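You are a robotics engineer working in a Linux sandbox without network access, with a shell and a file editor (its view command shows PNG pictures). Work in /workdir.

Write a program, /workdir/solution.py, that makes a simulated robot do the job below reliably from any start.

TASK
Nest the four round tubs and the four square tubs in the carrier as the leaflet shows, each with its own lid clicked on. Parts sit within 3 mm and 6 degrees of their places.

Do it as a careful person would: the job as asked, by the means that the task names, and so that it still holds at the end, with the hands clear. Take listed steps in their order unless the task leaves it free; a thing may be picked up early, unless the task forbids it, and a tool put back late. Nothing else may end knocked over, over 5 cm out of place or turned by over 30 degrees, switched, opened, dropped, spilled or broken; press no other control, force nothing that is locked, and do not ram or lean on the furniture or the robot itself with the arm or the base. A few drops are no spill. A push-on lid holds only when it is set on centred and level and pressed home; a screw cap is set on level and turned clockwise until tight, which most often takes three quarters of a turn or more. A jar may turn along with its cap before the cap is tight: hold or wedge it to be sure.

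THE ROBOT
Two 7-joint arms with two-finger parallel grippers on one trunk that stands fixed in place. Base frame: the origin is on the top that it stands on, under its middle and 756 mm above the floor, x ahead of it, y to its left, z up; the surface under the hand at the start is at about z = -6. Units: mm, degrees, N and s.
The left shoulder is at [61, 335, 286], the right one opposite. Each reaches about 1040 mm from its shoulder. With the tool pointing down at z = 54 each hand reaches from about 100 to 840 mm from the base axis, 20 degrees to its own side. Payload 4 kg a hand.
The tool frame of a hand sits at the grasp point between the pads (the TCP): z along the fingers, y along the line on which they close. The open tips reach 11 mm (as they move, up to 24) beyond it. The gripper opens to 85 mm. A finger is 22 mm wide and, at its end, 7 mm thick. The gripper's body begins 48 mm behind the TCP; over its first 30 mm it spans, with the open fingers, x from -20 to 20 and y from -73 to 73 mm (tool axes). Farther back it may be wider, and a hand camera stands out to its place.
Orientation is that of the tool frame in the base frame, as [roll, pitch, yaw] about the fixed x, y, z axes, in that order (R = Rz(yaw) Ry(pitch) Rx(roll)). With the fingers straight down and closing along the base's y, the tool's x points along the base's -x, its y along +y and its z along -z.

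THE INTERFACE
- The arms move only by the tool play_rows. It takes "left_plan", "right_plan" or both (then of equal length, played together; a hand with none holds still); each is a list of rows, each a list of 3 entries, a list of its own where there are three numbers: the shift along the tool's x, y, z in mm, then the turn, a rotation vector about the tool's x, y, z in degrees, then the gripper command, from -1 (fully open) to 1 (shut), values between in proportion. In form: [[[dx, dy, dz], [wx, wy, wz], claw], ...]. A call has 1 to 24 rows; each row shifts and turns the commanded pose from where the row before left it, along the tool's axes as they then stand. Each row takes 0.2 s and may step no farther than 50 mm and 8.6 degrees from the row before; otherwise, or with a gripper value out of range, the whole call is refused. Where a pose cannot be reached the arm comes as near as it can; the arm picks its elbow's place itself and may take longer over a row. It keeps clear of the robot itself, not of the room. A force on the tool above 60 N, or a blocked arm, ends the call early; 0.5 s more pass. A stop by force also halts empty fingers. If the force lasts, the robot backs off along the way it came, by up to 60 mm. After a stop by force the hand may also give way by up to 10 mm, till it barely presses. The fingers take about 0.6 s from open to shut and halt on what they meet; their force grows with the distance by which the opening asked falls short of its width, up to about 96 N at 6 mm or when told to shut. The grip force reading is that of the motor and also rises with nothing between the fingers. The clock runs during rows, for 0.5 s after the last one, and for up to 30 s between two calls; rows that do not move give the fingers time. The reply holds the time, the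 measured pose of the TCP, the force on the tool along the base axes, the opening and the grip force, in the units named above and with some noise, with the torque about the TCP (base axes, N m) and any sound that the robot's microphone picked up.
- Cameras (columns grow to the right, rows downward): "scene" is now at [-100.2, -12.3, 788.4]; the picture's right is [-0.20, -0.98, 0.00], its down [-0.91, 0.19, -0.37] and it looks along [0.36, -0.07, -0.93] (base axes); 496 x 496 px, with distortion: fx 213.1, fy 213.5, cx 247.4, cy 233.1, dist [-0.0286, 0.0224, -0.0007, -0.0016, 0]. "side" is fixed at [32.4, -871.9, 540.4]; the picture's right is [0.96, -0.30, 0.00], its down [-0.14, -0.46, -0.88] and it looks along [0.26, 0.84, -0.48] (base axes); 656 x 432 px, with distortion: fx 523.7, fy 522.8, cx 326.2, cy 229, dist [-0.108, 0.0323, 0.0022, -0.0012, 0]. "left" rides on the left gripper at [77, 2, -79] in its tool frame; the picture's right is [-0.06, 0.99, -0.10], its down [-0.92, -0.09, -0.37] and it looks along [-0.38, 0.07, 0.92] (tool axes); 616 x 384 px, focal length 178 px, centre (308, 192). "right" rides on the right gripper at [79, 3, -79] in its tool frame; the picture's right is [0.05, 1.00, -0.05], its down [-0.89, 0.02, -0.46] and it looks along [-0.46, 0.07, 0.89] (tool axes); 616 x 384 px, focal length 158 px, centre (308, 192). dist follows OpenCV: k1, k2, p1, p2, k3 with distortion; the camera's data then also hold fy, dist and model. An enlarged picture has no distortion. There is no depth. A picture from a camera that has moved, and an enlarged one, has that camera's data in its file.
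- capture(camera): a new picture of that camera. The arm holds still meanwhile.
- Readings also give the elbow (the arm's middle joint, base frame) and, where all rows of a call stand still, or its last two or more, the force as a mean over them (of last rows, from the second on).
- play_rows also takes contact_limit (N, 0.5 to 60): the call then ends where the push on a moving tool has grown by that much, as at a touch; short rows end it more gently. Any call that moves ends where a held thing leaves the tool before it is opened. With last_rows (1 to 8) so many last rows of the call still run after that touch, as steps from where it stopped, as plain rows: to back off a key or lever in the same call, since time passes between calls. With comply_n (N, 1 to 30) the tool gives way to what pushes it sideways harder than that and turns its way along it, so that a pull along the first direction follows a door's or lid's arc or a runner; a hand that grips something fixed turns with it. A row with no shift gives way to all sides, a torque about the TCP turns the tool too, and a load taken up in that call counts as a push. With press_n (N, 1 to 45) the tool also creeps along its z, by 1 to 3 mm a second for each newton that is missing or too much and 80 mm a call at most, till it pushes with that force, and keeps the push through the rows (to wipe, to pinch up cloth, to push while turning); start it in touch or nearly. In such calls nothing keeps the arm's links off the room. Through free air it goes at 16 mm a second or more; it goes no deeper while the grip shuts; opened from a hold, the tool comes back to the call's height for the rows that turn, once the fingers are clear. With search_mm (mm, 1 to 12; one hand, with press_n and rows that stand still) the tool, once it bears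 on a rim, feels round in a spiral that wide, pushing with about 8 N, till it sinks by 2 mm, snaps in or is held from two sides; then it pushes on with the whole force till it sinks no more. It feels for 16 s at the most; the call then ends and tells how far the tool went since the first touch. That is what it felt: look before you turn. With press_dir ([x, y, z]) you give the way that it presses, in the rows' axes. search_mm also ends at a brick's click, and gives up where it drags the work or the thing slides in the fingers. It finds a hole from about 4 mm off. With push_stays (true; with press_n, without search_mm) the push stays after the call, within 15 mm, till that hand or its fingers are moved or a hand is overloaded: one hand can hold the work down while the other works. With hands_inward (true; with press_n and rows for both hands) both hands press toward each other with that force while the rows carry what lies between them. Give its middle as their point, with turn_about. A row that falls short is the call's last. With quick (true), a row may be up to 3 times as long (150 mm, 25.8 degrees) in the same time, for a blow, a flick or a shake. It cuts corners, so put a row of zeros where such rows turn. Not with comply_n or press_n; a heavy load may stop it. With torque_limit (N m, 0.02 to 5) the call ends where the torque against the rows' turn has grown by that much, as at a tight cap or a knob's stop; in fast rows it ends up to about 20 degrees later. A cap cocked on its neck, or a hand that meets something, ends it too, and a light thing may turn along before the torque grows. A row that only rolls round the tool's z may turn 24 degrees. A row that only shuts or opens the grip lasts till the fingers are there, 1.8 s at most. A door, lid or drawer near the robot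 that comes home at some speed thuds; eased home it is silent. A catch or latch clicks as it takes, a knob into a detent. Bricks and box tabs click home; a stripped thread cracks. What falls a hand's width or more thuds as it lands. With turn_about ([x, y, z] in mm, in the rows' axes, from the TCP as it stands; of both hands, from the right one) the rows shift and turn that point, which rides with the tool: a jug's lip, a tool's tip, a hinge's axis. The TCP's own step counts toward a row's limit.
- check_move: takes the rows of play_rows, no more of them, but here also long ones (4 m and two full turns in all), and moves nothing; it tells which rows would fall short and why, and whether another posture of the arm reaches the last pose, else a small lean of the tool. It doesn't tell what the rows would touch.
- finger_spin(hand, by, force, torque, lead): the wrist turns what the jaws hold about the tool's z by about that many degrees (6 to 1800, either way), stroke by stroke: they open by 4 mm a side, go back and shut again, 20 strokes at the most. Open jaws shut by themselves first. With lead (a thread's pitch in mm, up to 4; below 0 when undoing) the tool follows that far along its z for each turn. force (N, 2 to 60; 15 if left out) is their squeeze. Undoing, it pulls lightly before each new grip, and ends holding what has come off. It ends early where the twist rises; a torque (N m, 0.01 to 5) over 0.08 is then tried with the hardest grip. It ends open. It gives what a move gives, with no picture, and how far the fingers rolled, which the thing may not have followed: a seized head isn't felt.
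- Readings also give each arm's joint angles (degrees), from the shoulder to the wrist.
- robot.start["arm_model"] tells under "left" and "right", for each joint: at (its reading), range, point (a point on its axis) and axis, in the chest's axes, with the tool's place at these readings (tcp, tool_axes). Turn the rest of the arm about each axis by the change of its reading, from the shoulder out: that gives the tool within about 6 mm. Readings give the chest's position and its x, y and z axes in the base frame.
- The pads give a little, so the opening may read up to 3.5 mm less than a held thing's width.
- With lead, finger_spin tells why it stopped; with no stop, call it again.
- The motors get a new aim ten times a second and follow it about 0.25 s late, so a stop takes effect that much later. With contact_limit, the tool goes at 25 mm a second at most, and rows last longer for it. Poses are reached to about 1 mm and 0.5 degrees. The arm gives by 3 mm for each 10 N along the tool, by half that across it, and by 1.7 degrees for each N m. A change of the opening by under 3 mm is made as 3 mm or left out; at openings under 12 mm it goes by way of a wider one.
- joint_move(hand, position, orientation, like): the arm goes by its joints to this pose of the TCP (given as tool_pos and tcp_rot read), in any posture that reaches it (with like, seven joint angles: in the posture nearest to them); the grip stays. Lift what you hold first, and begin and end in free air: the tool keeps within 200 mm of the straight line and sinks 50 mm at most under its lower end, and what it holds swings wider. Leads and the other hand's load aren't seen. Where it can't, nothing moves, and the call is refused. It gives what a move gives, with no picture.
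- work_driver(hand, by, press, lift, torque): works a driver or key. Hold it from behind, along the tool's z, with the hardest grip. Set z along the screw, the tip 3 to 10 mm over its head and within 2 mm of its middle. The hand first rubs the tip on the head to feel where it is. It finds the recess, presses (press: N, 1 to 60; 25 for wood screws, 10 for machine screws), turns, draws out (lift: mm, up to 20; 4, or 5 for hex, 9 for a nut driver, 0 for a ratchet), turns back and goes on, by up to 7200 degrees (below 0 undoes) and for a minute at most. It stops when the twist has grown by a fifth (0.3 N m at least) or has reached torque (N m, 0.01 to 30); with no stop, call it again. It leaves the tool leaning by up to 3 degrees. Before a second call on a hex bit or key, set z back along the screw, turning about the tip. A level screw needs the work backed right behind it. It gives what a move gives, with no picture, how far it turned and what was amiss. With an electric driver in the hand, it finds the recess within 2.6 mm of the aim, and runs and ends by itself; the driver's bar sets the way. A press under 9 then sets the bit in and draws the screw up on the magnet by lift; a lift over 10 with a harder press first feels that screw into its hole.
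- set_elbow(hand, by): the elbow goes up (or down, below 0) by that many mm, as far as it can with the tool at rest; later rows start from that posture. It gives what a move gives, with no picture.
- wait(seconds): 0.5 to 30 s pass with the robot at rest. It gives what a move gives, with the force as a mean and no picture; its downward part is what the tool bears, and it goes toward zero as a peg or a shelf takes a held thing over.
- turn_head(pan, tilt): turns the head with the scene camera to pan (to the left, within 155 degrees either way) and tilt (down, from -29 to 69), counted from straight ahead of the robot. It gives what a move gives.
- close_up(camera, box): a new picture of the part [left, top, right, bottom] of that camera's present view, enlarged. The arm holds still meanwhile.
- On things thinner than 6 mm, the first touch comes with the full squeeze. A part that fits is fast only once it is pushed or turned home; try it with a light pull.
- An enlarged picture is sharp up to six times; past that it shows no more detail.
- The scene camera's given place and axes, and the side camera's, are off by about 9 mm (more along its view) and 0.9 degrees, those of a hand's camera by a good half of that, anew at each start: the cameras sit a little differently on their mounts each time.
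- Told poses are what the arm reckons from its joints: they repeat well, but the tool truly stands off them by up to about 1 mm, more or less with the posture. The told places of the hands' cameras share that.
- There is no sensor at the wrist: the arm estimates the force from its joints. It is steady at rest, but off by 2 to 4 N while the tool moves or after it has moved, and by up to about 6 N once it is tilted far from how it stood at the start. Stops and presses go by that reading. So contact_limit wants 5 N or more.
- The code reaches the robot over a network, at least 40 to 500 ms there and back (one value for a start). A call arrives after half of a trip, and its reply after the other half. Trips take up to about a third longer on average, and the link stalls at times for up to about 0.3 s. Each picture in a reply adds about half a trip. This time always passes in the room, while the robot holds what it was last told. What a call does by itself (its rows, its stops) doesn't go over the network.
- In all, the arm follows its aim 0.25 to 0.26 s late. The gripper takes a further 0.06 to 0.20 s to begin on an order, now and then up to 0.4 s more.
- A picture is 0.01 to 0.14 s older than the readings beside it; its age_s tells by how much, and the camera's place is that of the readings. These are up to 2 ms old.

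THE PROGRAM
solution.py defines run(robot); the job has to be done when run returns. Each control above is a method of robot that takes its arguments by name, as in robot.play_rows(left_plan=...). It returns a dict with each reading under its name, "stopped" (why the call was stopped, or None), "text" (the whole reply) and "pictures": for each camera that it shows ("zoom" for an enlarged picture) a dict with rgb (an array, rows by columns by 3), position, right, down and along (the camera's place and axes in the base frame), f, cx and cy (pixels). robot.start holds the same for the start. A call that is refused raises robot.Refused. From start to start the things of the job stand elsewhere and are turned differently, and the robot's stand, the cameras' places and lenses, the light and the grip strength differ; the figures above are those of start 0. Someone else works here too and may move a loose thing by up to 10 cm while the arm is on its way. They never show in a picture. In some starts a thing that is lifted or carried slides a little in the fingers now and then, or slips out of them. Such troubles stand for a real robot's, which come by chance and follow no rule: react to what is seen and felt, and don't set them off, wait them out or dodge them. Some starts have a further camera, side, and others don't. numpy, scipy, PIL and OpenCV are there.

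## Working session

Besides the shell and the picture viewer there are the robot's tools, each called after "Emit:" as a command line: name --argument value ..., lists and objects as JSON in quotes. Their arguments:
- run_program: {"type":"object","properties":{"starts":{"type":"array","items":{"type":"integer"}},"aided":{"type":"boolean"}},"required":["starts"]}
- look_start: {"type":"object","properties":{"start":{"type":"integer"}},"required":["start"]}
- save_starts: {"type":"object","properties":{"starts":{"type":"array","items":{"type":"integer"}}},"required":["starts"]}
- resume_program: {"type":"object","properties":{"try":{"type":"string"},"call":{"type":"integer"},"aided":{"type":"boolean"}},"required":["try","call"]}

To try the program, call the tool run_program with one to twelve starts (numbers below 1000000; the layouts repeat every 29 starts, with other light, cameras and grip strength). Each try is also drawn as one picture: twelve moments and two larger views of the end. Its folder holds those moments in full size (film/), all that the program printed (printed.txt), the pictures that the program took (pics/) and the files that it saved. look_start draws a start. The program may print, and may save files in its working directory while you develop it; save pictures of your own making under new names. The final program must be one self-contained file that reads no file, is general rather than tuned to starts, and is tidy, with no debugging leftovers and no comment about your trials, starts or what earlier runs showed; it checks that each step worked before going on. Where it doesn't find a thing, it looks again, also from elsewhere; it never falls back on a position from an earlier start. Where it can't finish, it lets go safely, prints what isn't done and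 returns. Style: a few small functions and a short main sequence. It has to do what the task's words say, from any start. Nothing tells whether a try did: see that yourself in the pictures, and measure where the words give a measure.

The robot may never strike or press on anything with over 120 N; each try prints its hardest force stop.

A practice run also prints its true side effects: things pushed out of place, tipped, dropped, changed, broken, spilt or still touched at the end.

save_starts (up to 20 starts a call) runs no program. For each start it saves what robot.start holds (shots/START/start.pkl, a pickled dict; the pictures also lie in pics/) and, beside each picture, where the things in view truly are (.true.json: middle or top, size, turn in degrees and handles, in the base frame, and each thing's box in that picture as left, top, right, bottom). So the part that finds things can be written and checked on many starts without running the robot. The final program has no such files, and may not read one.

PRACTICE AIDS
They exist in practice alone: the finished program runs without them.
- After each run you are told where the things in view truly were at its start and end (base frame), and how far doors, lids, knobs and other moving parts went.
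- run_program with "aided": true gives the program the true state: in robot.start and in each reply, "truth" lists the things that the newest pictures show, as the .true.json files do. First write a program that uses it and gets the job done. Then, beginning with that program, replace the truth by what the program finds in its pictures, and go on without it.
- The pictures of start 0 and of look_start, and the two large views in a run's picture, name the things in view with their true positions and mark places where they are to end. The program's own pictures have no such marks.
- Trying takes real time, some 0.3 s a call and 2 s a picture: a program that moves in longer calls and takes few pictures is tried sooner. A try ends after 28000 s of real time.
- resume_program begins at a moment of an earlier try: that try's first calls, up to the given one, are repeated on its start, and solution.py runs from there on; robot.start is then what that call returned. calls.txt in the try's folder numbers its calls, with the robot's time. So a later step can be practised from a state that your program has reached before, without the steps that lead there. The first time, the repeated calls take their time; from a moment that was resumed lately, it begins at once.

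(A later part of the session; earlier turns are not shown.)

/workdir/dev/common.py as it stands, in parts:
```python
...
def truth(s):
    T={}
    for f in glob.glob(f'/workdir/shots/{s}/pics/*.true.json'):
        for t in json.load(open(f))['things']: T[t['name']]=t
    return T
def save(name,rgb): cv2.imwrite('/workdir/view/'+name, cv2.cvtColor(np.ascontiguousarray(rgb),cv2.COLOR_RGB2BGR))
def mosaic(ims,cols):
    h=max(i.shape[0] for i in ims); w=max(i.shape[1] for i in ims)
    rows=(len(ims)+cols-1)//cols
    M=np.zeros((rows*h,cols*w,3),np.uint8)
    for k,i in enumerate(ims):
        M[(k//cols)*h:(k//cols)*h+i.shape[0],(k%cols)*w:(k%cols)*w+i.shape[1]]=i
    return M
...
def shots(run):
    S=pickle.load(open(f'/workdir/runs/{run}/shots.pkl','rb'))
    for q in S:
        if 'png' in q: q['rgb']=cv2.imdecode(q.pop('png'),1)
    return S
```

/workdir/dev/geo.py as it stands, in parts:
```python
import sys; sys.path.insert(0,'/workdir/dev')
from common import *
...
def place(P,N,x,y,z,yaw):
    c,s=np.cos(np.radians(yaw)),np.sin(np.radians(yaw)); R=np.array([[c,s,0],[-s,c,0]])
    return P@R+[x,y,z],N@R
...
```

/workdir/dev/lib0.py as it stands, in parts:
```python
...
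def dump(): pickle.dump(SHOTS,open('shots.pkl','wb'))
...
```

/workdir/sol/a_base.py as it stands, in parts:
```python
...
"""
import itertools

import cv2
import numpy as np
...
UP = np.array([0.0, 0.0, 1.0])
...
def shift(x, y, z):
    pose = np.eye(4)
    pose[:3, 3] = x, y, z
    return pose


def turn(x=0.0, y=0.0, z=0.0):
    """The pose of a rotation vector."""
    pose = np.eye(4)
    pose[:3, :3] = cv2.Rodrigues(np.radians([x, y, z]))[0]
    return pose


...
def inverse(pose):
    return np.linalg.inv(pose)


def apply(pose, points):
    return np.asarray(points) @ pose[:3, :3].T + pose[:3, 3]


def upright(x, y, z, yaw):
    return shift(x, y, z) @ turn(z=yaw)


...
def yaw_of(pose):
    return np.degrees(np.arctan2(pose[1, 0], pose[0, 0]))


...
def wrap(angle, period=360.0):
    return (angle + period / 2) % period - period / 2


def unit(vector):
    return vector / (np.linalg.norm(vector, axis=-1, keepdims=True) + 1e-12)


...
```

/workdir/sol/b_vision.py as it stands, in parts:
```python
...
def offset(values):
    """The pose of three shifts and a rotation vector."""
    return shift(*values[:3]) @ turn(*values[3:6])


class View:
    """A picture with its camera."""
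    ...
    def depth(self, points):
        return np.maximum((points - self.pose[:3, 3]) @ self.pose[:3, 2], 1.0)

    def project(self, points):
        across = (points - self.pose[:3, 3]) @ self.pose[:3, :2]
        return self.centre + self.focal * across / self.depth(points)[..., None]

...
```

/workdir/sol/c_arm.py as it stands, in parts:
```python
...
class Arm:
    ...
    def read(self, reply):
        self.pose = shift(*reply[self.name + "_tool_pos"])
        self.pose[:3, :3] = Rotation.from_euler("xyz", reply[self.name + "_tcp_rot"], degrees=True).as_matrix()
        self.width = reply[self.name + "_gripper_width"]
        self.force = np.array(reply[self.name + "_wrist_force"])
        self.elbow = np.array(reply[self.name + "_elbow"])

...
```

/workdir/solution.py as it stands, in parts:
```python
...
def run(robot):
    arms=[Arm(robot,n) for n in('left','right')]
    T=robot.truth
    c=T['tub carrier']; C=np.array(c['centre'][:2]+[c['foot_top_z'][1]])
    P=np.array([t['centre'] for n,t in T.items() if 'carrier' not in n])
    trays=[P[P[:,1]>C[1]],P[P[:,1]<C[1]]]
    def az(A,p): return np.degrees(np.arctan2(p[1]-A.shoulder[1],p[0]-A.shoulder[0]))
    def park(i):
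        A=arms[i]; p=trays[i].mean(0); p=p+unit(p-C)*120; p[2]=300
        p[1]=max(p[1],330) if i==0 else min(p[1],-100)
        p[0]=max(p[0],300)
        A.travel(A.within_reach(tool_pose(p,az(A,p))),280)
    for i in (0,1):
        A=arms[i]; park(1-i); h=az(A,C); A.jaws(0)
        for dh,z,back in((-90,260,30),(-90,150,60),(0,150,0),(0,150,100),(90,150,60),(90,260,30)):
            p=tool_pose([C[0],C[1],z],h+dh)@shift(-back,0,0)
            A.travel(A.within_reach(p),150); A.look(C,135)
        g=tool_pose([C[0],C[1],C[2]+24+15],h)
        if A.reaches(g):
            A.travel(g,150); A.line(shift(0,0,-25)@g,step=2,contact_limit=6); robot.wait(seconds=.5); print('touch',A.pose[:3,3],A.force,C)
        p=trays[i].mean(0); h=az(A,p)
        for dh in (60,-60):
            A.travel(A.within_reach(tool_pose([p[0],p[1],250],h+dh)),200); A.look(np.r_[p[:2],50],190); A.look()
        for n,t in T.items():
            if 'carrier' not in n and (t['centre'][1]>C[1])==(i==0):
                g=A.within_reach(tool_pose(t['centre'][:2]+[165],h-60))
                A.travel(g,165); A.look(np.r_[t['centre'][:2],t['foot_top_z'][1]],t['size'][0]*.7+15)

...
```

View /workdir/view/a.png

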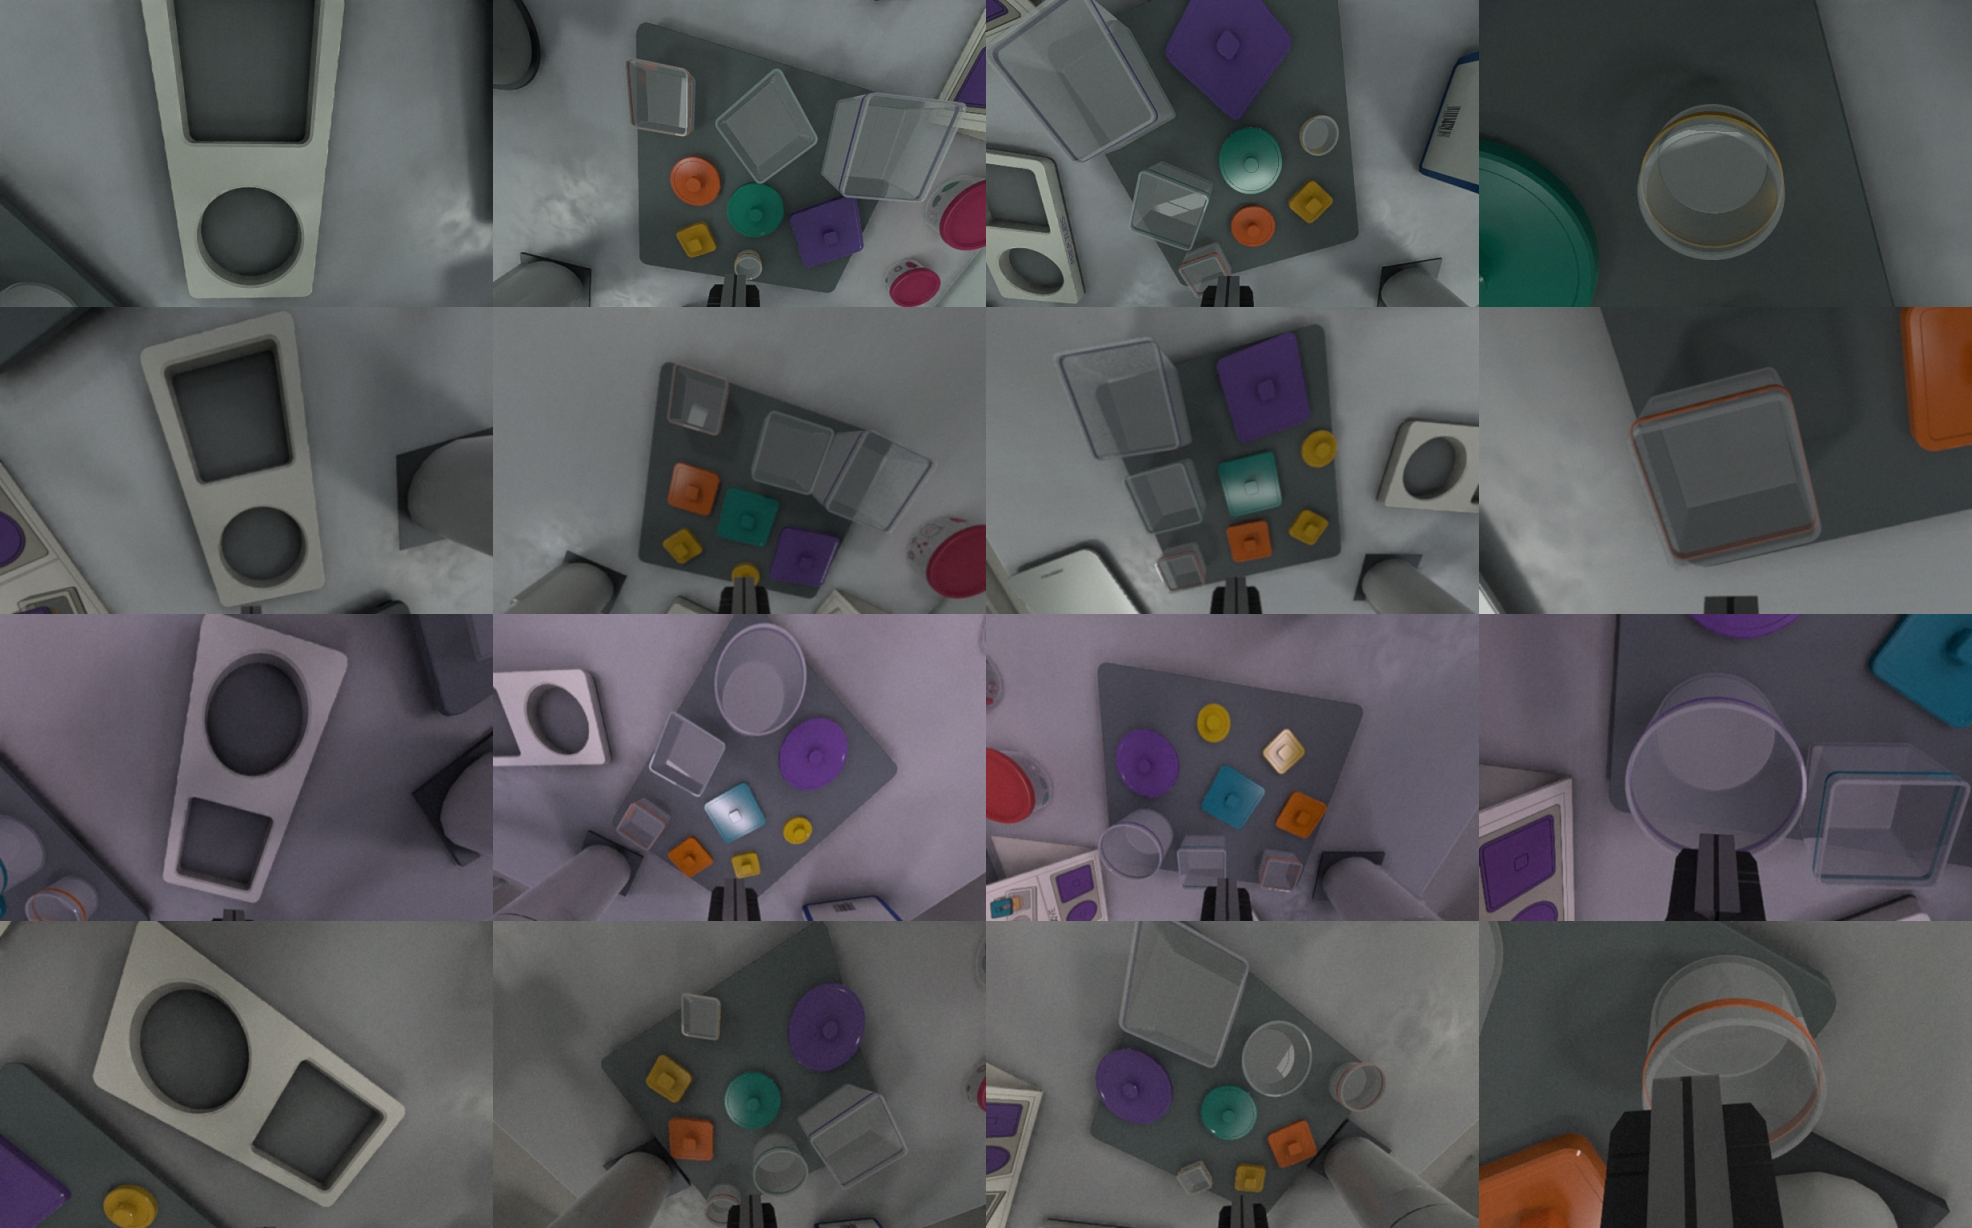

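```bash
cd /workdir; cat > sol/a_parts.py <<'E'
# ---------------------------------------------------------------- the things of the job

SIZES = ("large", "medium", "small", "tiny")
HUES = (266, 178, 23, 45)


def outline(half_x, half_y, corner, count):
    """Points evenly spread round a rounded rectangle or circle, and their outward normals."""
    angles = np.concatenate([np.radians(90 * k + np.linspace(0, 90, 24)) for k in range(4)] + [[0]])
    normals = np.stack([np.cos(angles), np.sin(angles), 0 * angles], 1)
    quadrants = np.repeat([[1, 1, 0], [-1, 1, 0], [-1, -1, 0], [1, -1, 0], [1, 1, 0]], [24, 24, 24, 24, 1], 0)
    points = quadrants * [half_x - corner, half_y - corner, 0] + corner * normals
    length = np.append(0, np.cumsum(np.linalg.norm(np.diff(points, axis=0), axis=1)))
    stops = (np.arange(count) + 0.5) / count * length[-1]
    points, normals = (np.stack([np.interp(stops, length, v) for v in a.T], 1) for a in (points, normals))
    return points, unit(normals)


def silhouette(points, normals, eye, facing, hidden):
    """A wall's outline, at one height where the wall faces the eye and at another where not."""
    faces = np.sum((eye - points) * normals, axis=1) > 0
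    return points + np.where(faces, facing, hidden)[:, None] * UP


class Contour(NamedTuple):
    """A line on a thing: a narrow stripe, or an edge where brightness or colour ends along `normals`."""
    points: np.ndarray
    normals: np.ndarray
    hue: Optional[float] = None
    stripe: bool = False


class Thing:
    """Measures are nominal and go with `scale`. The origin is the middle of the foot."""
    scale = 1.0
    pose = None

    def contours_from(self, view, pose, count):
        eye = apply(inverse(pose), view.pose[:3, 3]) / self.scale
        return self.contours(eye, count)


class Carrier(Thing):
    name, period, half, height, floor = "carrier", 360, 114.0, 24.0, 4.8

    def contours(self, eye, count):
        points, normals = outline(114, 57, 7.5, count)
        found = [Contour(points + self.height * UP, normals)]
        for middle, corner in ((-57, G['well']), (57, G['wc'])):
            points, normals = outline(G['well'], G['well'], corner, count // 2)
            found.append(Contour(silhouette(points + [middle, 0, 0], -normals, eye, G['floor'], G['cham']), -normals))
        return found


class Part(Thing):
    def __init__(self, level, square, kind):
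        self.level, self.square, self.hue = level, square, HUES[level]
        self.name = f"{SIZES[level]} {'square' if square else 'round'} {kind}"
        self.period = 90 if square else 0

    def ring(self, half, corner, count):
        return outline(half, half, corner if self.square else half, count)


class Tub(Part):
    floor = 3.0

    def __init__(self, level, square):
        super().__init__(level, square, "tub")
        self.half, self.height = 44.0 - 8 * level, 84.5 - 19.5 * level

    def contours(self, eye, count):
        rim, normals = self.ring(self.half - G['rim'], G['tc'], count)
        band = rim + normals * (G['rim'] - G['band'])
        return [Contour(rim + self.height * UP, normals, None, True),
                Contour(band + (self.height - G['bz']) * UP, normals, self.hue, True)]


class Lid(Part):
    height = 21.7

    def __init__(self, level, square):
        super().__init__(level, square, "lid")
        self.half = 46.7 - 8 * level

    def contours(self, eye, count):
        points, normals = self.ring(self.half + G['lh'], G['lc'], count)
        return [Contour(silhouette(points, normals, eye, 0.0, G['lz']), normals, self.hue)]


G = dict(well=43.5, wc=5.0, floor=4.8, cham=22.0, rim=1.3, tc=4.0, band=0.1, bz=9.0, lh=0.0, lc=7.5, lz=9.5)


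E
python3 - <<'E'
p='/workdir/sol/a_base.py'; s=open(p).read()
s=s.replace("import itertools\n","import itertools\nfrom typing import NamedTuple, Optional\n"); open(p,'w').write(s)
p='/workdir/sol/b_vision.py'; s=open(p).read().rstrip('\n')+'\n'
s+='''
    def channel(self, hue):
        """Log brightness (no hue), or the amount of a hue once the colour cast is taken out."""
        if hue not in self.channels:
            rgb = cv2.GaussianBlur(self.rgb.astype(np.float32), (0, 0), 0.7)
            grey = rgb.mean(2)
            if hue is None:
                image = np.log(grey + 10)
            else:
                lit = rgb[grey >= np.percentile(grey, 40)][::7] + 1
                rgb = rgb / np.median(lit / lit.mean(1, keepdims=True), axis=0) / np.median(lit)
                angles = np.radians(np.array([0, 120, 240]) - hue)
                image = np.maximum(rgb @ np.cos(angles) - 0.7 * abs(rgb @ np.sin(angles)), -0.05)
            self.channels[hue] = image.astype(np.float32)
        return self.channels[hue]

    def sample(self, hue, points, blur):
        """A channel at a grid of points, blurred by so many mm; NaN outside the picture."""
        sigma = blur * self.focal / np.median(self.depth(points))
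        image = cv2.GaussianBlur(self.channel(hue), (0, 0), min(sigma, 8))
        pixels = (self.project(points) - 0.5).astype(np.float32)
        return cv2.remap(image, pixels, None, cv2.INTER_LINEAR, borderValue=np.nan)


def evidence(contour, contrast):
    """Contrast squashed to -1..1, so that a long faint line outweighs a short strong one."""
    usual = (0.03 if contour.stripe else 0.15) if contour.hue is None else (0.02 if contour.stripe else 0.08)
    contrast = np.nan_to_num(contrast)
    return np.maximum(contrast / (abs(contrast) + usual), 0 if contour.stripe else -0.3)


def contrast_maps(view, contour, grid, cell):
    """For 24 directions, how much each cell of a level grid looks like the contour."""
    image = view.sample(contour.hue, grid, max(0.5, 0.5 * cell))
    pixel = np.median(view.depth(grid)) / view.focal
    gap = max(2.2, 1.6 * cell, 2 * pixel) / cell
    beside = [cv2.warpAffine(image, np.array([[1, 0, -gap * np.cos(a)], [0, 1, -gap * np.sin(a)]]),
                             image.shape[::-1], borderValue=np.nan) for a in np.radians(np.arange(0, 360, 15))]
    if contour.stripe:
        return 2 * [evidence(contour, image - np.maximum(beside[k], beside[k - 12])) for k in range(12)]
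    return [evidence(contour, beside[k - 12] - beside[k]) for k in range(24)]


def search(views, thing, guess, radius, cell=1.0, swing=180.0):
    """The upright pose at the guess's height and within `radius` of it that the views support best, and its score."""
    step = np.degrees(1.8 * cell / thing.half)
    steps = int(min(swing, thing.period / 2) / step + 0.5)
    yaws = yaw_of(guess) + step * np.arange(-steps, steps + 1)
    inner, border = int(radius / cell), int(1.45 * thing.half * thing.scale / cell) + 4
    ticks = cell * np.arange(-inner - border, inner + border + 1)
    grid = np.stack(np.meshgrid(ticks, ticks, [0.0]), -1)[:, :, 0] + guess[:3, 3]
    size = 2 * inner + 1
    scores, votes = np.zeros((len(yaws), size, size), np.float32), 0
    for view in views:
        for contour in thing.contours_from(view, guess, 48):
            maps = contrast_maps(view, contour, grid + contour.points[:, 2].mean() * thing.scale * UP, cell)
            votes += len(contour.points)
            for score, yaw in zip(scores, yaws):
                cells = np.rint(apply(turn(z=yaw), contour.points) * thing.scale / cell).astype(int) + border
                ways = np.rint((np.degrees(np.arctan2(contour.normals[:, 1], contour.normals[:, 0])) + yaw) / 15)
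                for (column, row, _), way in zip(cells, ways.astype(int) % 24):
                    score += maps[way][row:row + size, column:column + size]
    best, row, column = np.unravel_index(scores.argmax(), scores.shape)
    return upright(*grid[row + border, column + border], yaws[best]), scores.max() / votes


class Sighting:
    """Where one view shows a thing's contours, looked for within `reach` of where a pose puts them."""

    def __init__(self, view, thing, pose, reach):
        self.view, self.thing = view, thing
        found = [self.trace(contour, pose, reach) for contour in thing.contours_from(view, pose, 120)]
        self.points, self.pixels, self.across, self.weights = (np.concatenate(a) for a in zip(*found))

    def trace(self, contour, pose, reach):
        view, points = self.view, apply(pose, contour.points * self.thing.scale)
        pixels = view.project(points)
        outward, along = (view.project(points + v @ pose[:3, :3].T) - pixels
                          for v in (contour.normals, np.cross(UP, contour.normals)))
        across = unit(along[:, ::-1] * [1, -1])
        across *= np.sign(np.sum(across * outward, axis=1, keepdims=True))
        per_mm = (view.focal / view.depth(points))[:, None]
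        offsets = np.arange(-reach - 3, reach + 3.01, 0.1)
        lines = pixels[:, None] + (across * per_mm)[:, None] * offsets[:, None]
        profile = np.mean([cv2.remap(view.channel(contour.hue), (lines + t * along[:, None] - 0.5).astype(np.float32),
                                     None, cv2.INTER_LINEAR, borderValue=np.nan) for t in (-1, -0.5, 0, 0.5, 1)], 0)
        if contour.stripe:
            contrast = -200 * gaussian_filter1d(profile, 10, order=2, truncate=5, mode="nearest")
        else:
            sigma = max(4.0, 1.5 * reach)
            contrast = -3.5 * sigma * gaussian_filter1d(profile, sigma, order=1, mode="nearest")
        contrast = np.nan_to_num(contrast[:, 30:-30])
        peaks = (contrast > np.roll(contrast, 1, 1)) & (contrast >= np.roll(contrast, -1, 1))
        peaks[:, [0, -1]] = False
        strength = np.maximum(evidence(contour, contrast), 0) * peaks
        best = (strength * (1 - 0.5 * (offsets[30:-30] / reach) ** 2)).argmax(1)
        rows = np.arange(len(best))
        return contour.points, lines[rows, best + 30], across / per_mm, strength[rows, best]

    def gaps(self, pose):
        pixels = self.view.project(apply(pose, self.points * self.thing.scale))
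        return np.sum((pixels - self.pixels) * self.across, axis=1)

    def misfit(self, pose, tolerance):
        """Residuals for least squares, in which far-off points count little."""
        gaps = self.gaps(pose) / tolerance
        return self.weights * np.sign(gaps) * np.sqrt(np.log1p(gaps ** 2))

    def support(self, pose):
        return np.mean(self.weights * (abs(self.gaps(pose)) < 0.6))


ON_A_LEVEL = (20, 20, 0.01, 0.01, 0.01, 20)


def refine(views, thing, guess, leeway=ON_A_LEVEL, reaches=(2.0, 1.2)):
    """The pose that fits the contours best, and its support. `leeway` is the guess's doubt in each of its six ways."""
    values = np.zeros(6)
    leeway = np.array(leeway, float) * [1, 1, 1, 1, 1, 1 if thing.period else 0]
    for reach in reaches:
        sightings = [Sighting(view, thing, guess @ offset(values * leeway), reach) for view in views]

        def misfit(trial):
            pose = guess @ offset(trial * leeway)
            return np.concatenate([s.misfit(pose, reach / 4) for s in sightings] + [trial])
        values = least_squares(misfit, values, method="lm", max_nfev=150, ftol=1e-4).x
    pose = guess @ offset(values * leeway)
    return pose, np.mean([s.support(pose) for s in sightings])


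def calibrate(views, carrier, leeway):
    """From views of the carrier, how a hand camera sits off its told place. Also corrects the carrier's pose and scale."""
    guess, scale, values = carrier.pose, carrier.scale, np.zeros(13)
    doubt = np.concatenate([[6, 6, 10, 0.6, 0.6, 0.6], leeway])

    def adopt(trial):
        trial = trial * doubt
        for view in views:
            view.pose = view.told @ offset(trial)
        carrier.pose, carrier.scale = guess @ offset(trial[6:]), scale + trial[12]

    def misfit(trial):
        adopt(trial)
        return np.concatenate([s.misfit(carrier.pose, tolerance) for s in sightings] + [trial])

    starts = [refine([view], carrier, search([view], carrier, guess, 30, 3.0, 8)[0],
                     (20, 20, 20, 1, 1, 5), (8, 4, 2))[0] for view in views]
    for tolerance in (3.0, 0.6, 0.3):
        sightings = [Sighting(view, carrier, start, 1.5) for view, start in zip(views, starts)]
        values = least_squares(misfit, values, method="lm", max_nfev=400, ftol=1e-5).x
        adopt(values)
        starts = [carrier.pose] * len(views)
    return (values * doubt)[:6], np.mean([s.support(carrier.pose) for s in sightings])


'''
open(p,'w').write(s)
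E
cat > dev/load.py <<'E'
import sys,glob; sys.path.insert(0,'/workdir/dev')
from common import *
for _f in sorted(glob.glob('/workdir/sol/*.py')): exec(compile(open(_f).read(),_f,'exec'))
np.set_printoptions(precision=2,suppress=True,linewidth=200)
def make(name,scale=1):
    if 'carrier' in name: t=Carrier()
    else:
        a,b,c=name.split(); t=(Tub if c=='tub' else Lid)(SIZES.index(a),b=='square')
    t.scale=scale; return t
def tpose(t,th): return upright(*t['centre'][:2],(t['centre'][2]+sum(t['foot_top_z']))/3-th.height*th.scale/2,t['yaw'])
E
cat > /tmp/a.py <<'E'
import sys; sys.path.insert(0,'/workdir/dev')
from load import *
import time
CAL={};ALL=[]
for s in (0,2,5,6,10,13,24):
    S=shots(f'009_start{s}')[2:]; c=truth(s)['tub carrier']
    for h in('left','right'):
        V=[View(p) for p in S if p['hand']==h][:6]; C=make('carrier'); C.pose=upright(c['centre'][0]+8,c['centre'][1]-9,c['foot_top_z'][1]-24*c['size'][0]/228,c['yaw']+2)
        t0=time.time(); e,sup=calibrate(V,C,(30,30,.01,.01,.01,10,.1))
        print(s,h,e,round(sup,2),C.pose[:2,3]-c['centre'][:2],round(wrap(yaw_of(C.pose)-c['yaw']),2),round(C.scale*228-c['size'][0],2),round(time.time()-t0,1))
        CAL[s,h]=(e,C.scale); ALL+=[(v,C) for v in V]
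pickle.dump(CAL,open('/tmp/cal.pkl','wb'))
def geofit(ALL,keys):
  for it in range(3):
    SS=[Sighting(v,C,C.pose,1.5) for v,C in ALL]
    def f(x):
        G.update(zip(keys,x)); out=[]
        for s in SS:
            s.points=np.concatenate([c.points for c in s.thing.contours_from(s.view,s.thing.pose,120)]); out.append(s.misfit(s.thing.pose,.3))
        return np.concatenate(out)
    r=least_squares(f,[G[k] for k in keys],diff_step=1e-4); f(r.x); print(keys,r.x,np.mean([s.support(s.thing.pose) for s in SS]))
geofit(ALL,['well','wc','floor','cham'])
E
python3 /tmp/a.py
```

```text
0 left [ 1.69 -0.48  5.13 -0.05  0.36  0.17] 0.49 [0.28 0.6 ] -0.02 1.37 0.3
0 right [-0.35  0.99 -7.85  0.5   0.21 -0.3 ] 0.46 [0.09 0.48] -0.13 0.14 0.3
2 left [ 4.82 -0.92 -4.7  -0.02 -0.79  0.31] 0.52 [-0.94 -0.38] -0.16 0.62 0.3
2 right [ 4.91 -5.19 -5.43  0.05 -0.01 -0.24] 0.47 [-1.33 -0.64] 0.32 0.03 0.3
5 left [-0.38 -3.06 -9.22  0.26  0.11 -0.03] 0.4 [ 0.82 -0.44] 0.28 -0.1 0.3
5 right [-5.57  1.98 -8.96 -0.48 -0.14 -0.19] 0.49 [ 0.48 -0.14] 0.06 0.84 0.3
6 left [ 6.81 -2.24  2.5   0.52 -0.27  0.1 ] 0.52 [0.09 0.48] -0.17 0.04 0.3
6 right [-2.52  0.58 -9.35 -0.6   0.44  0.05] 0.49 [-0.72  0.56] 0.27 0.14 0.3
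10 left [ 0.72 -2.95 -0.73 -0.63  0.5  -2.8 ] 0.3 [-0.4   0.26] 2.22 5.24 0.4
10 right [  0.98 -11.29  23.71  -0.61   0.07   0.88] 0.3 [-0.24  0.6 ] -0.91 -18.88 0.3
13 left [ 5.43 -0.25  2.66  0.57  0.06  0.13] 0.5 [ 0.77 -0.03] 0.32 -0.01 0.3
13 right [ 2.34  1.02  6.79 -0.58 -0.35 -0.28] 0.47 [0.69 0.1 ] 0.1 0.43 0.3
24 left [ 4.61 -2.85 -1.4  -0.62 -0.36 -0.27] 0.45 [-0.45 -0.24] 0.52 1.0 0.3
24 right [-2.99 -3.86 -9.96  0.    0.1   0.12] 0.45 [-0.39  0.44] 0.44 0.39 0.3
['well', 'wc', 'floor', 'cham'] [42.76  5.07  7.5  23.65] 0.5058
['well', 'wc', 'floor', 'cham'] [42.52  5.84  8.29 23.68] 0.52359605
['well', 'wc', 'floor', 'cham'] [42.5   6.24  8.37 23.59] 0.5261735
```

```bash
cd /workdir; cat >> dev/load.py <<'E'
def draw(v,th,pose,sc=1.5,sight=True,gain=1.3):
    im=cv2.resize(np.clip(v.rgb*gain,0,255).astype(np.uint8),None,fx=sc,fy=sc,interpolation=cv2.INTER_CUBIC)
    s=Sighting(v,th,pose,1.5)
    for p,q,w in zip(v.project(apply(pose,s.points*th.scale)),s.pixels,s.weights):
        if abs(p).max()<5000:
            cv2.circle(im,tuple((p*sc).astype(int)),1 if sc>1 else 0,(255,0,0),-1)
            if w>.1 and sight: cv2.circle(im,tuple((q*sc).astype(int)),0,(0,255,0),-1)
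    return im
def geofit(ALL,keys,its=3):
  for it in range(its):
    SS=[Sighting(v,C,C.pose,1.5) for v,C in ALL]
    def f(x):
        G.update(zip(keys,x)); out=[]
        for s in SS:
            s.points=np.concatenate([c.points for c in s.thing.contours_from(s.view,s.thing.pose,120)]); out.append(s.misfit(s.thing.pose,.3))
        return np.concatenate(out)
    r=least_squares(f,[G[k] for k in keys]); f(r.x); print(keys,r.x,np.mean([s.support(s.thing.pose) for s in SS]))
E
cat > /tmp/a.py <<'E'
import sys; sys.path.insert(0,'/workdir/dev')
from load import *
ims=[]
for s,h,ks in ((6,'left',(1,2)),(24,'left',(4,)),(10,'left',(1,))):
    S=shots(f'009_start{s}')[2:]; c=truth(s)['tub carrier']
    V=[View(p) for p in S if p['hand']==h][:6]; C=make('carrier'); C.pose=upright(c['centre'][0]+8,c['centre'][1]-9,c['foot_top_z'][1]-24*c['size'][0]/228,c['yaw']+2)
    e,sup=calibrate(V,C,(30,30,.01,.01,.01,10,.1))
    ims+=[draw(V[k],C,C.pose) for k in ks]
save('a.png',mosaic(ims,2))
E
python3 /tmp/a.py
```

```text
(no output)
```

View /workdir/view/a.png

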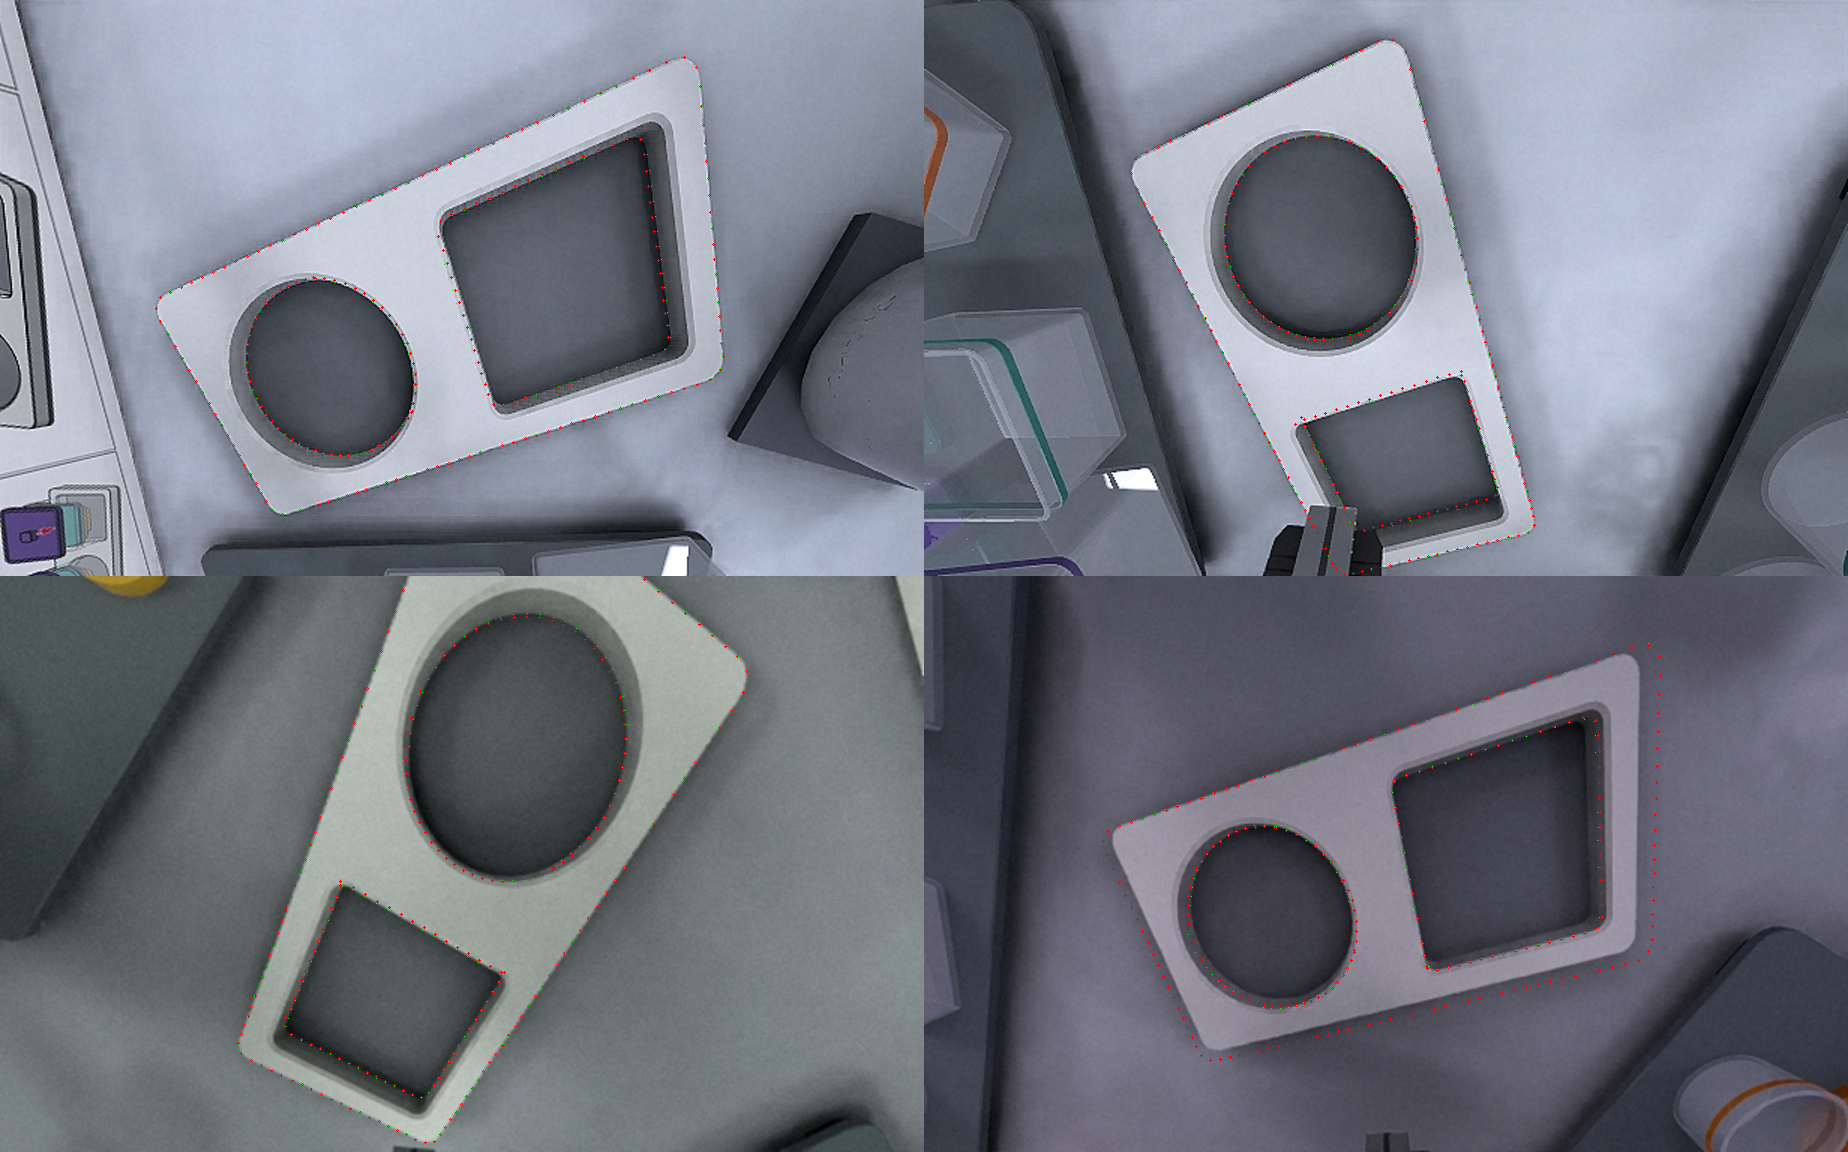

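```bash
cd /workdir; cat > dev/rep.py <<'E'
def rep(path,*pairs):
    p='/workdir/sol/'+path; s=open(p).read()
    for a,b in zip(pairs[::2],pairs[1::2]):
        assert s.count(a)==1,(s.count(a),a); s=s.replace(a,b)
    open(p,'w').write(s)
def cut(path,a,b,new):
    p='/workdir/sol/'+path; s=open(p).read(); assert s.count(a)==1,(s.count(a),a)
    i=s.index(a); j=s.index(b,i+len(a)) if b else len(s)
    open(p,'w').write(s[:i]+new+s[j:])
E
PYTHONPATH=dev python3 - <<'E'
from rep import *
cut('a_parts.py','def silhouette','class Contour','''def silhouette(top, normals, eye, drop, flare=0.0):
    """The outline of a wall that hangs from `top`: its foot where it faces the eye, else its top."""
    facing = np.sum((eye - top) * (normals * drop + UP * flare), axis=1, keepdims=True) > 0
    return top + facing * (normals * flare - UP * drop)


''')
rep('a_parts.py',"silhouette(points + [middle, 0, 0], -normals, eye, G['floor'], G['cham'])","silhouette(points + [middle, 0, G['cham']], -normals, eye, G['drop'], G['flare'])",
"silhouette(points, normals, eye, 0.0, G['lz'])","silhouette(points + G['lz'] * UP, normals, eye, G['lz'])","floor=4.8,","drop=17.2, flare=1.0,")
cut('b_vision.py',"    starts = [refine([view], carrier","    for tolerance in","""    starts = [refine([view], carrier, search_any_size(view, carrier, guess, 40, 3.0, 8)[0],
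                     (20, 20, 20, 1, 1, 5), (5, 2))[0] for view in views]
""")
rep('b_vision.py','class Sighting:','''def search_any_size(view, thing, guess, *limits):
    """Like `search`, for a thing whose apparent size is in doubt: it is tried nearer and farther."""
    sight = view.pose[:3, 3] - guess[:3, 3]
    return max((search([view], thing, shift(*sight * share) @ guess, *limits) for share in np.arange(-0.15, 0.16, 0.03)),
               key=lambda found: found[1])


class Sighting:''')
E
cat > /tmp/a.py <<'E'
import sys; sys.path.insert(0,'/workdir/dev')
from load import *
import time
D={s:shots(f'009_start{s}')[2:] for s in (0,2,5,6,10,13,24)}
for it in range(2):
  CAL={};ALL=[]
  for s,S in D.items():
    c=truth(s)['tub carrier']
    for h in('left','right'):
        V=[View(p) for p in S if p['hand']==h][:6]; C=make('carrier'); C.pose=upright(c['centre'][0]+8,c['centre'][1]-9,c['foot_top_z'][1]-.2-24*c['size'][0]/228,c['yaw']+2)
        t0=time.time(); e,sup=calibrate(V,C,(30,30,.001,.001,.001,10,.1))
        if it: print(s,h,e,round(sup,2),C.pose[:2,3]-c['centre'][:2],round(wrap(yaw_of(C.pose)-c['yaw']),2),round(C.scale*228-c['size'][0],2),round(time.time()-t0,1))
        CAL[s,h]=(e,C.scale,C.pose); ALL+=[(v,C) for v in V]
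  geofit(ALL,['well','wc','drop','flare','cham'],2)
pickle.dump(CAL,open('/tmp/cal.pkl','wb'))
E
python3 /tmp/a.py
```

```text
['well', 'wc', 'drop', 'flare', 'cham'] [42.55  4.69 15.77  0.03 22.84] 0.50259465
['well', 'wc', 'drop', 'flare', 'cham'] [42.49  5.85 15.03  0.14 23.54] 0.53632337
0 left [ 1.47 -0.83  5.5  -0.14  0.35  0.29] 0.61 [0.35 0.6 ] -0.14 1.34 1.1
0 right [-0.37  1.42 -8.24  0.55  0.26 -0.41] 0.59 [0.17 0.46] -0.01 0.86 1.1
2 left [ 4.48 -1.23 -4.23 -0.09 -0.76  0.37] 0.62 [-0.67 -0.32] -0.2 0.43 1.2
2 right [ 4.46 -5.04 -5.74  0.03 -0.01 -0.02] 0.57 [-1.03 -0.72] 0.1 0.7 1.2
5 left [-0.98 -2.13 -9.79  0.37  0.13  0.43] 0.52 [ 0.9  -0.52] -0.12 0.75 1.2
5 right [-5.29  1.61 -8.22 -0.51 -0.23 -0.09] 0.63 [ 0.44 -0.25] -0.08 0.62 1.2
6 left [ 6.44 -2.16  2.9   0.54 -0.21  0.15] 0.6 [0.05 0.45] -0.18 0.04 1.1
6 right [-2.59  0.97 -9.84 -0.62  0.46  0.01] 0.58 [-0.8   0.35] 0.32 1.21 1.2
10 left [-0.25  2.22 -4.62 -0.23 -0.05 -0.25] 0.6 [-0.29  0.02] -0.34 1.01 1.1
10 right [ 1.2   2.3  -7.98 -0.11  0.15 -0.59] 0.53 [-0.09  0.73] 0.35 1.61 1.1
13 left [5.21 0.3  2.27 0.6  0.02 0.37] 0.6 [ 0.83 -0.07] 0.08 0.74 1.1
13 right [ 2.46  1.04  6.64 -0.61 -0.32 -0.44] 0.59 [0.71 0.13] 0.25 0.88 1.1
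24 left [ 4.44 -2.41 -1.82 -0.6  -0.39 -0.12] 0.58 [-0.35 -0.18] 0.37 1.71 1.2
24 right [ -2.94  -3.49 -10.36   0.03   0.1    0.1 ] 0.6 [-0.32  0.48] 0.47 1.2 1.2
['well', 'wc', 'drop', 'flare', 'cham'] [42.32  6.13 14.47 -0.02 23.34] 0.59493876
['well', 'wc', 'drop', 'flare', 'cham'] [42.34  6.15 14.55 -0.01 23.39] 0.5948888
```

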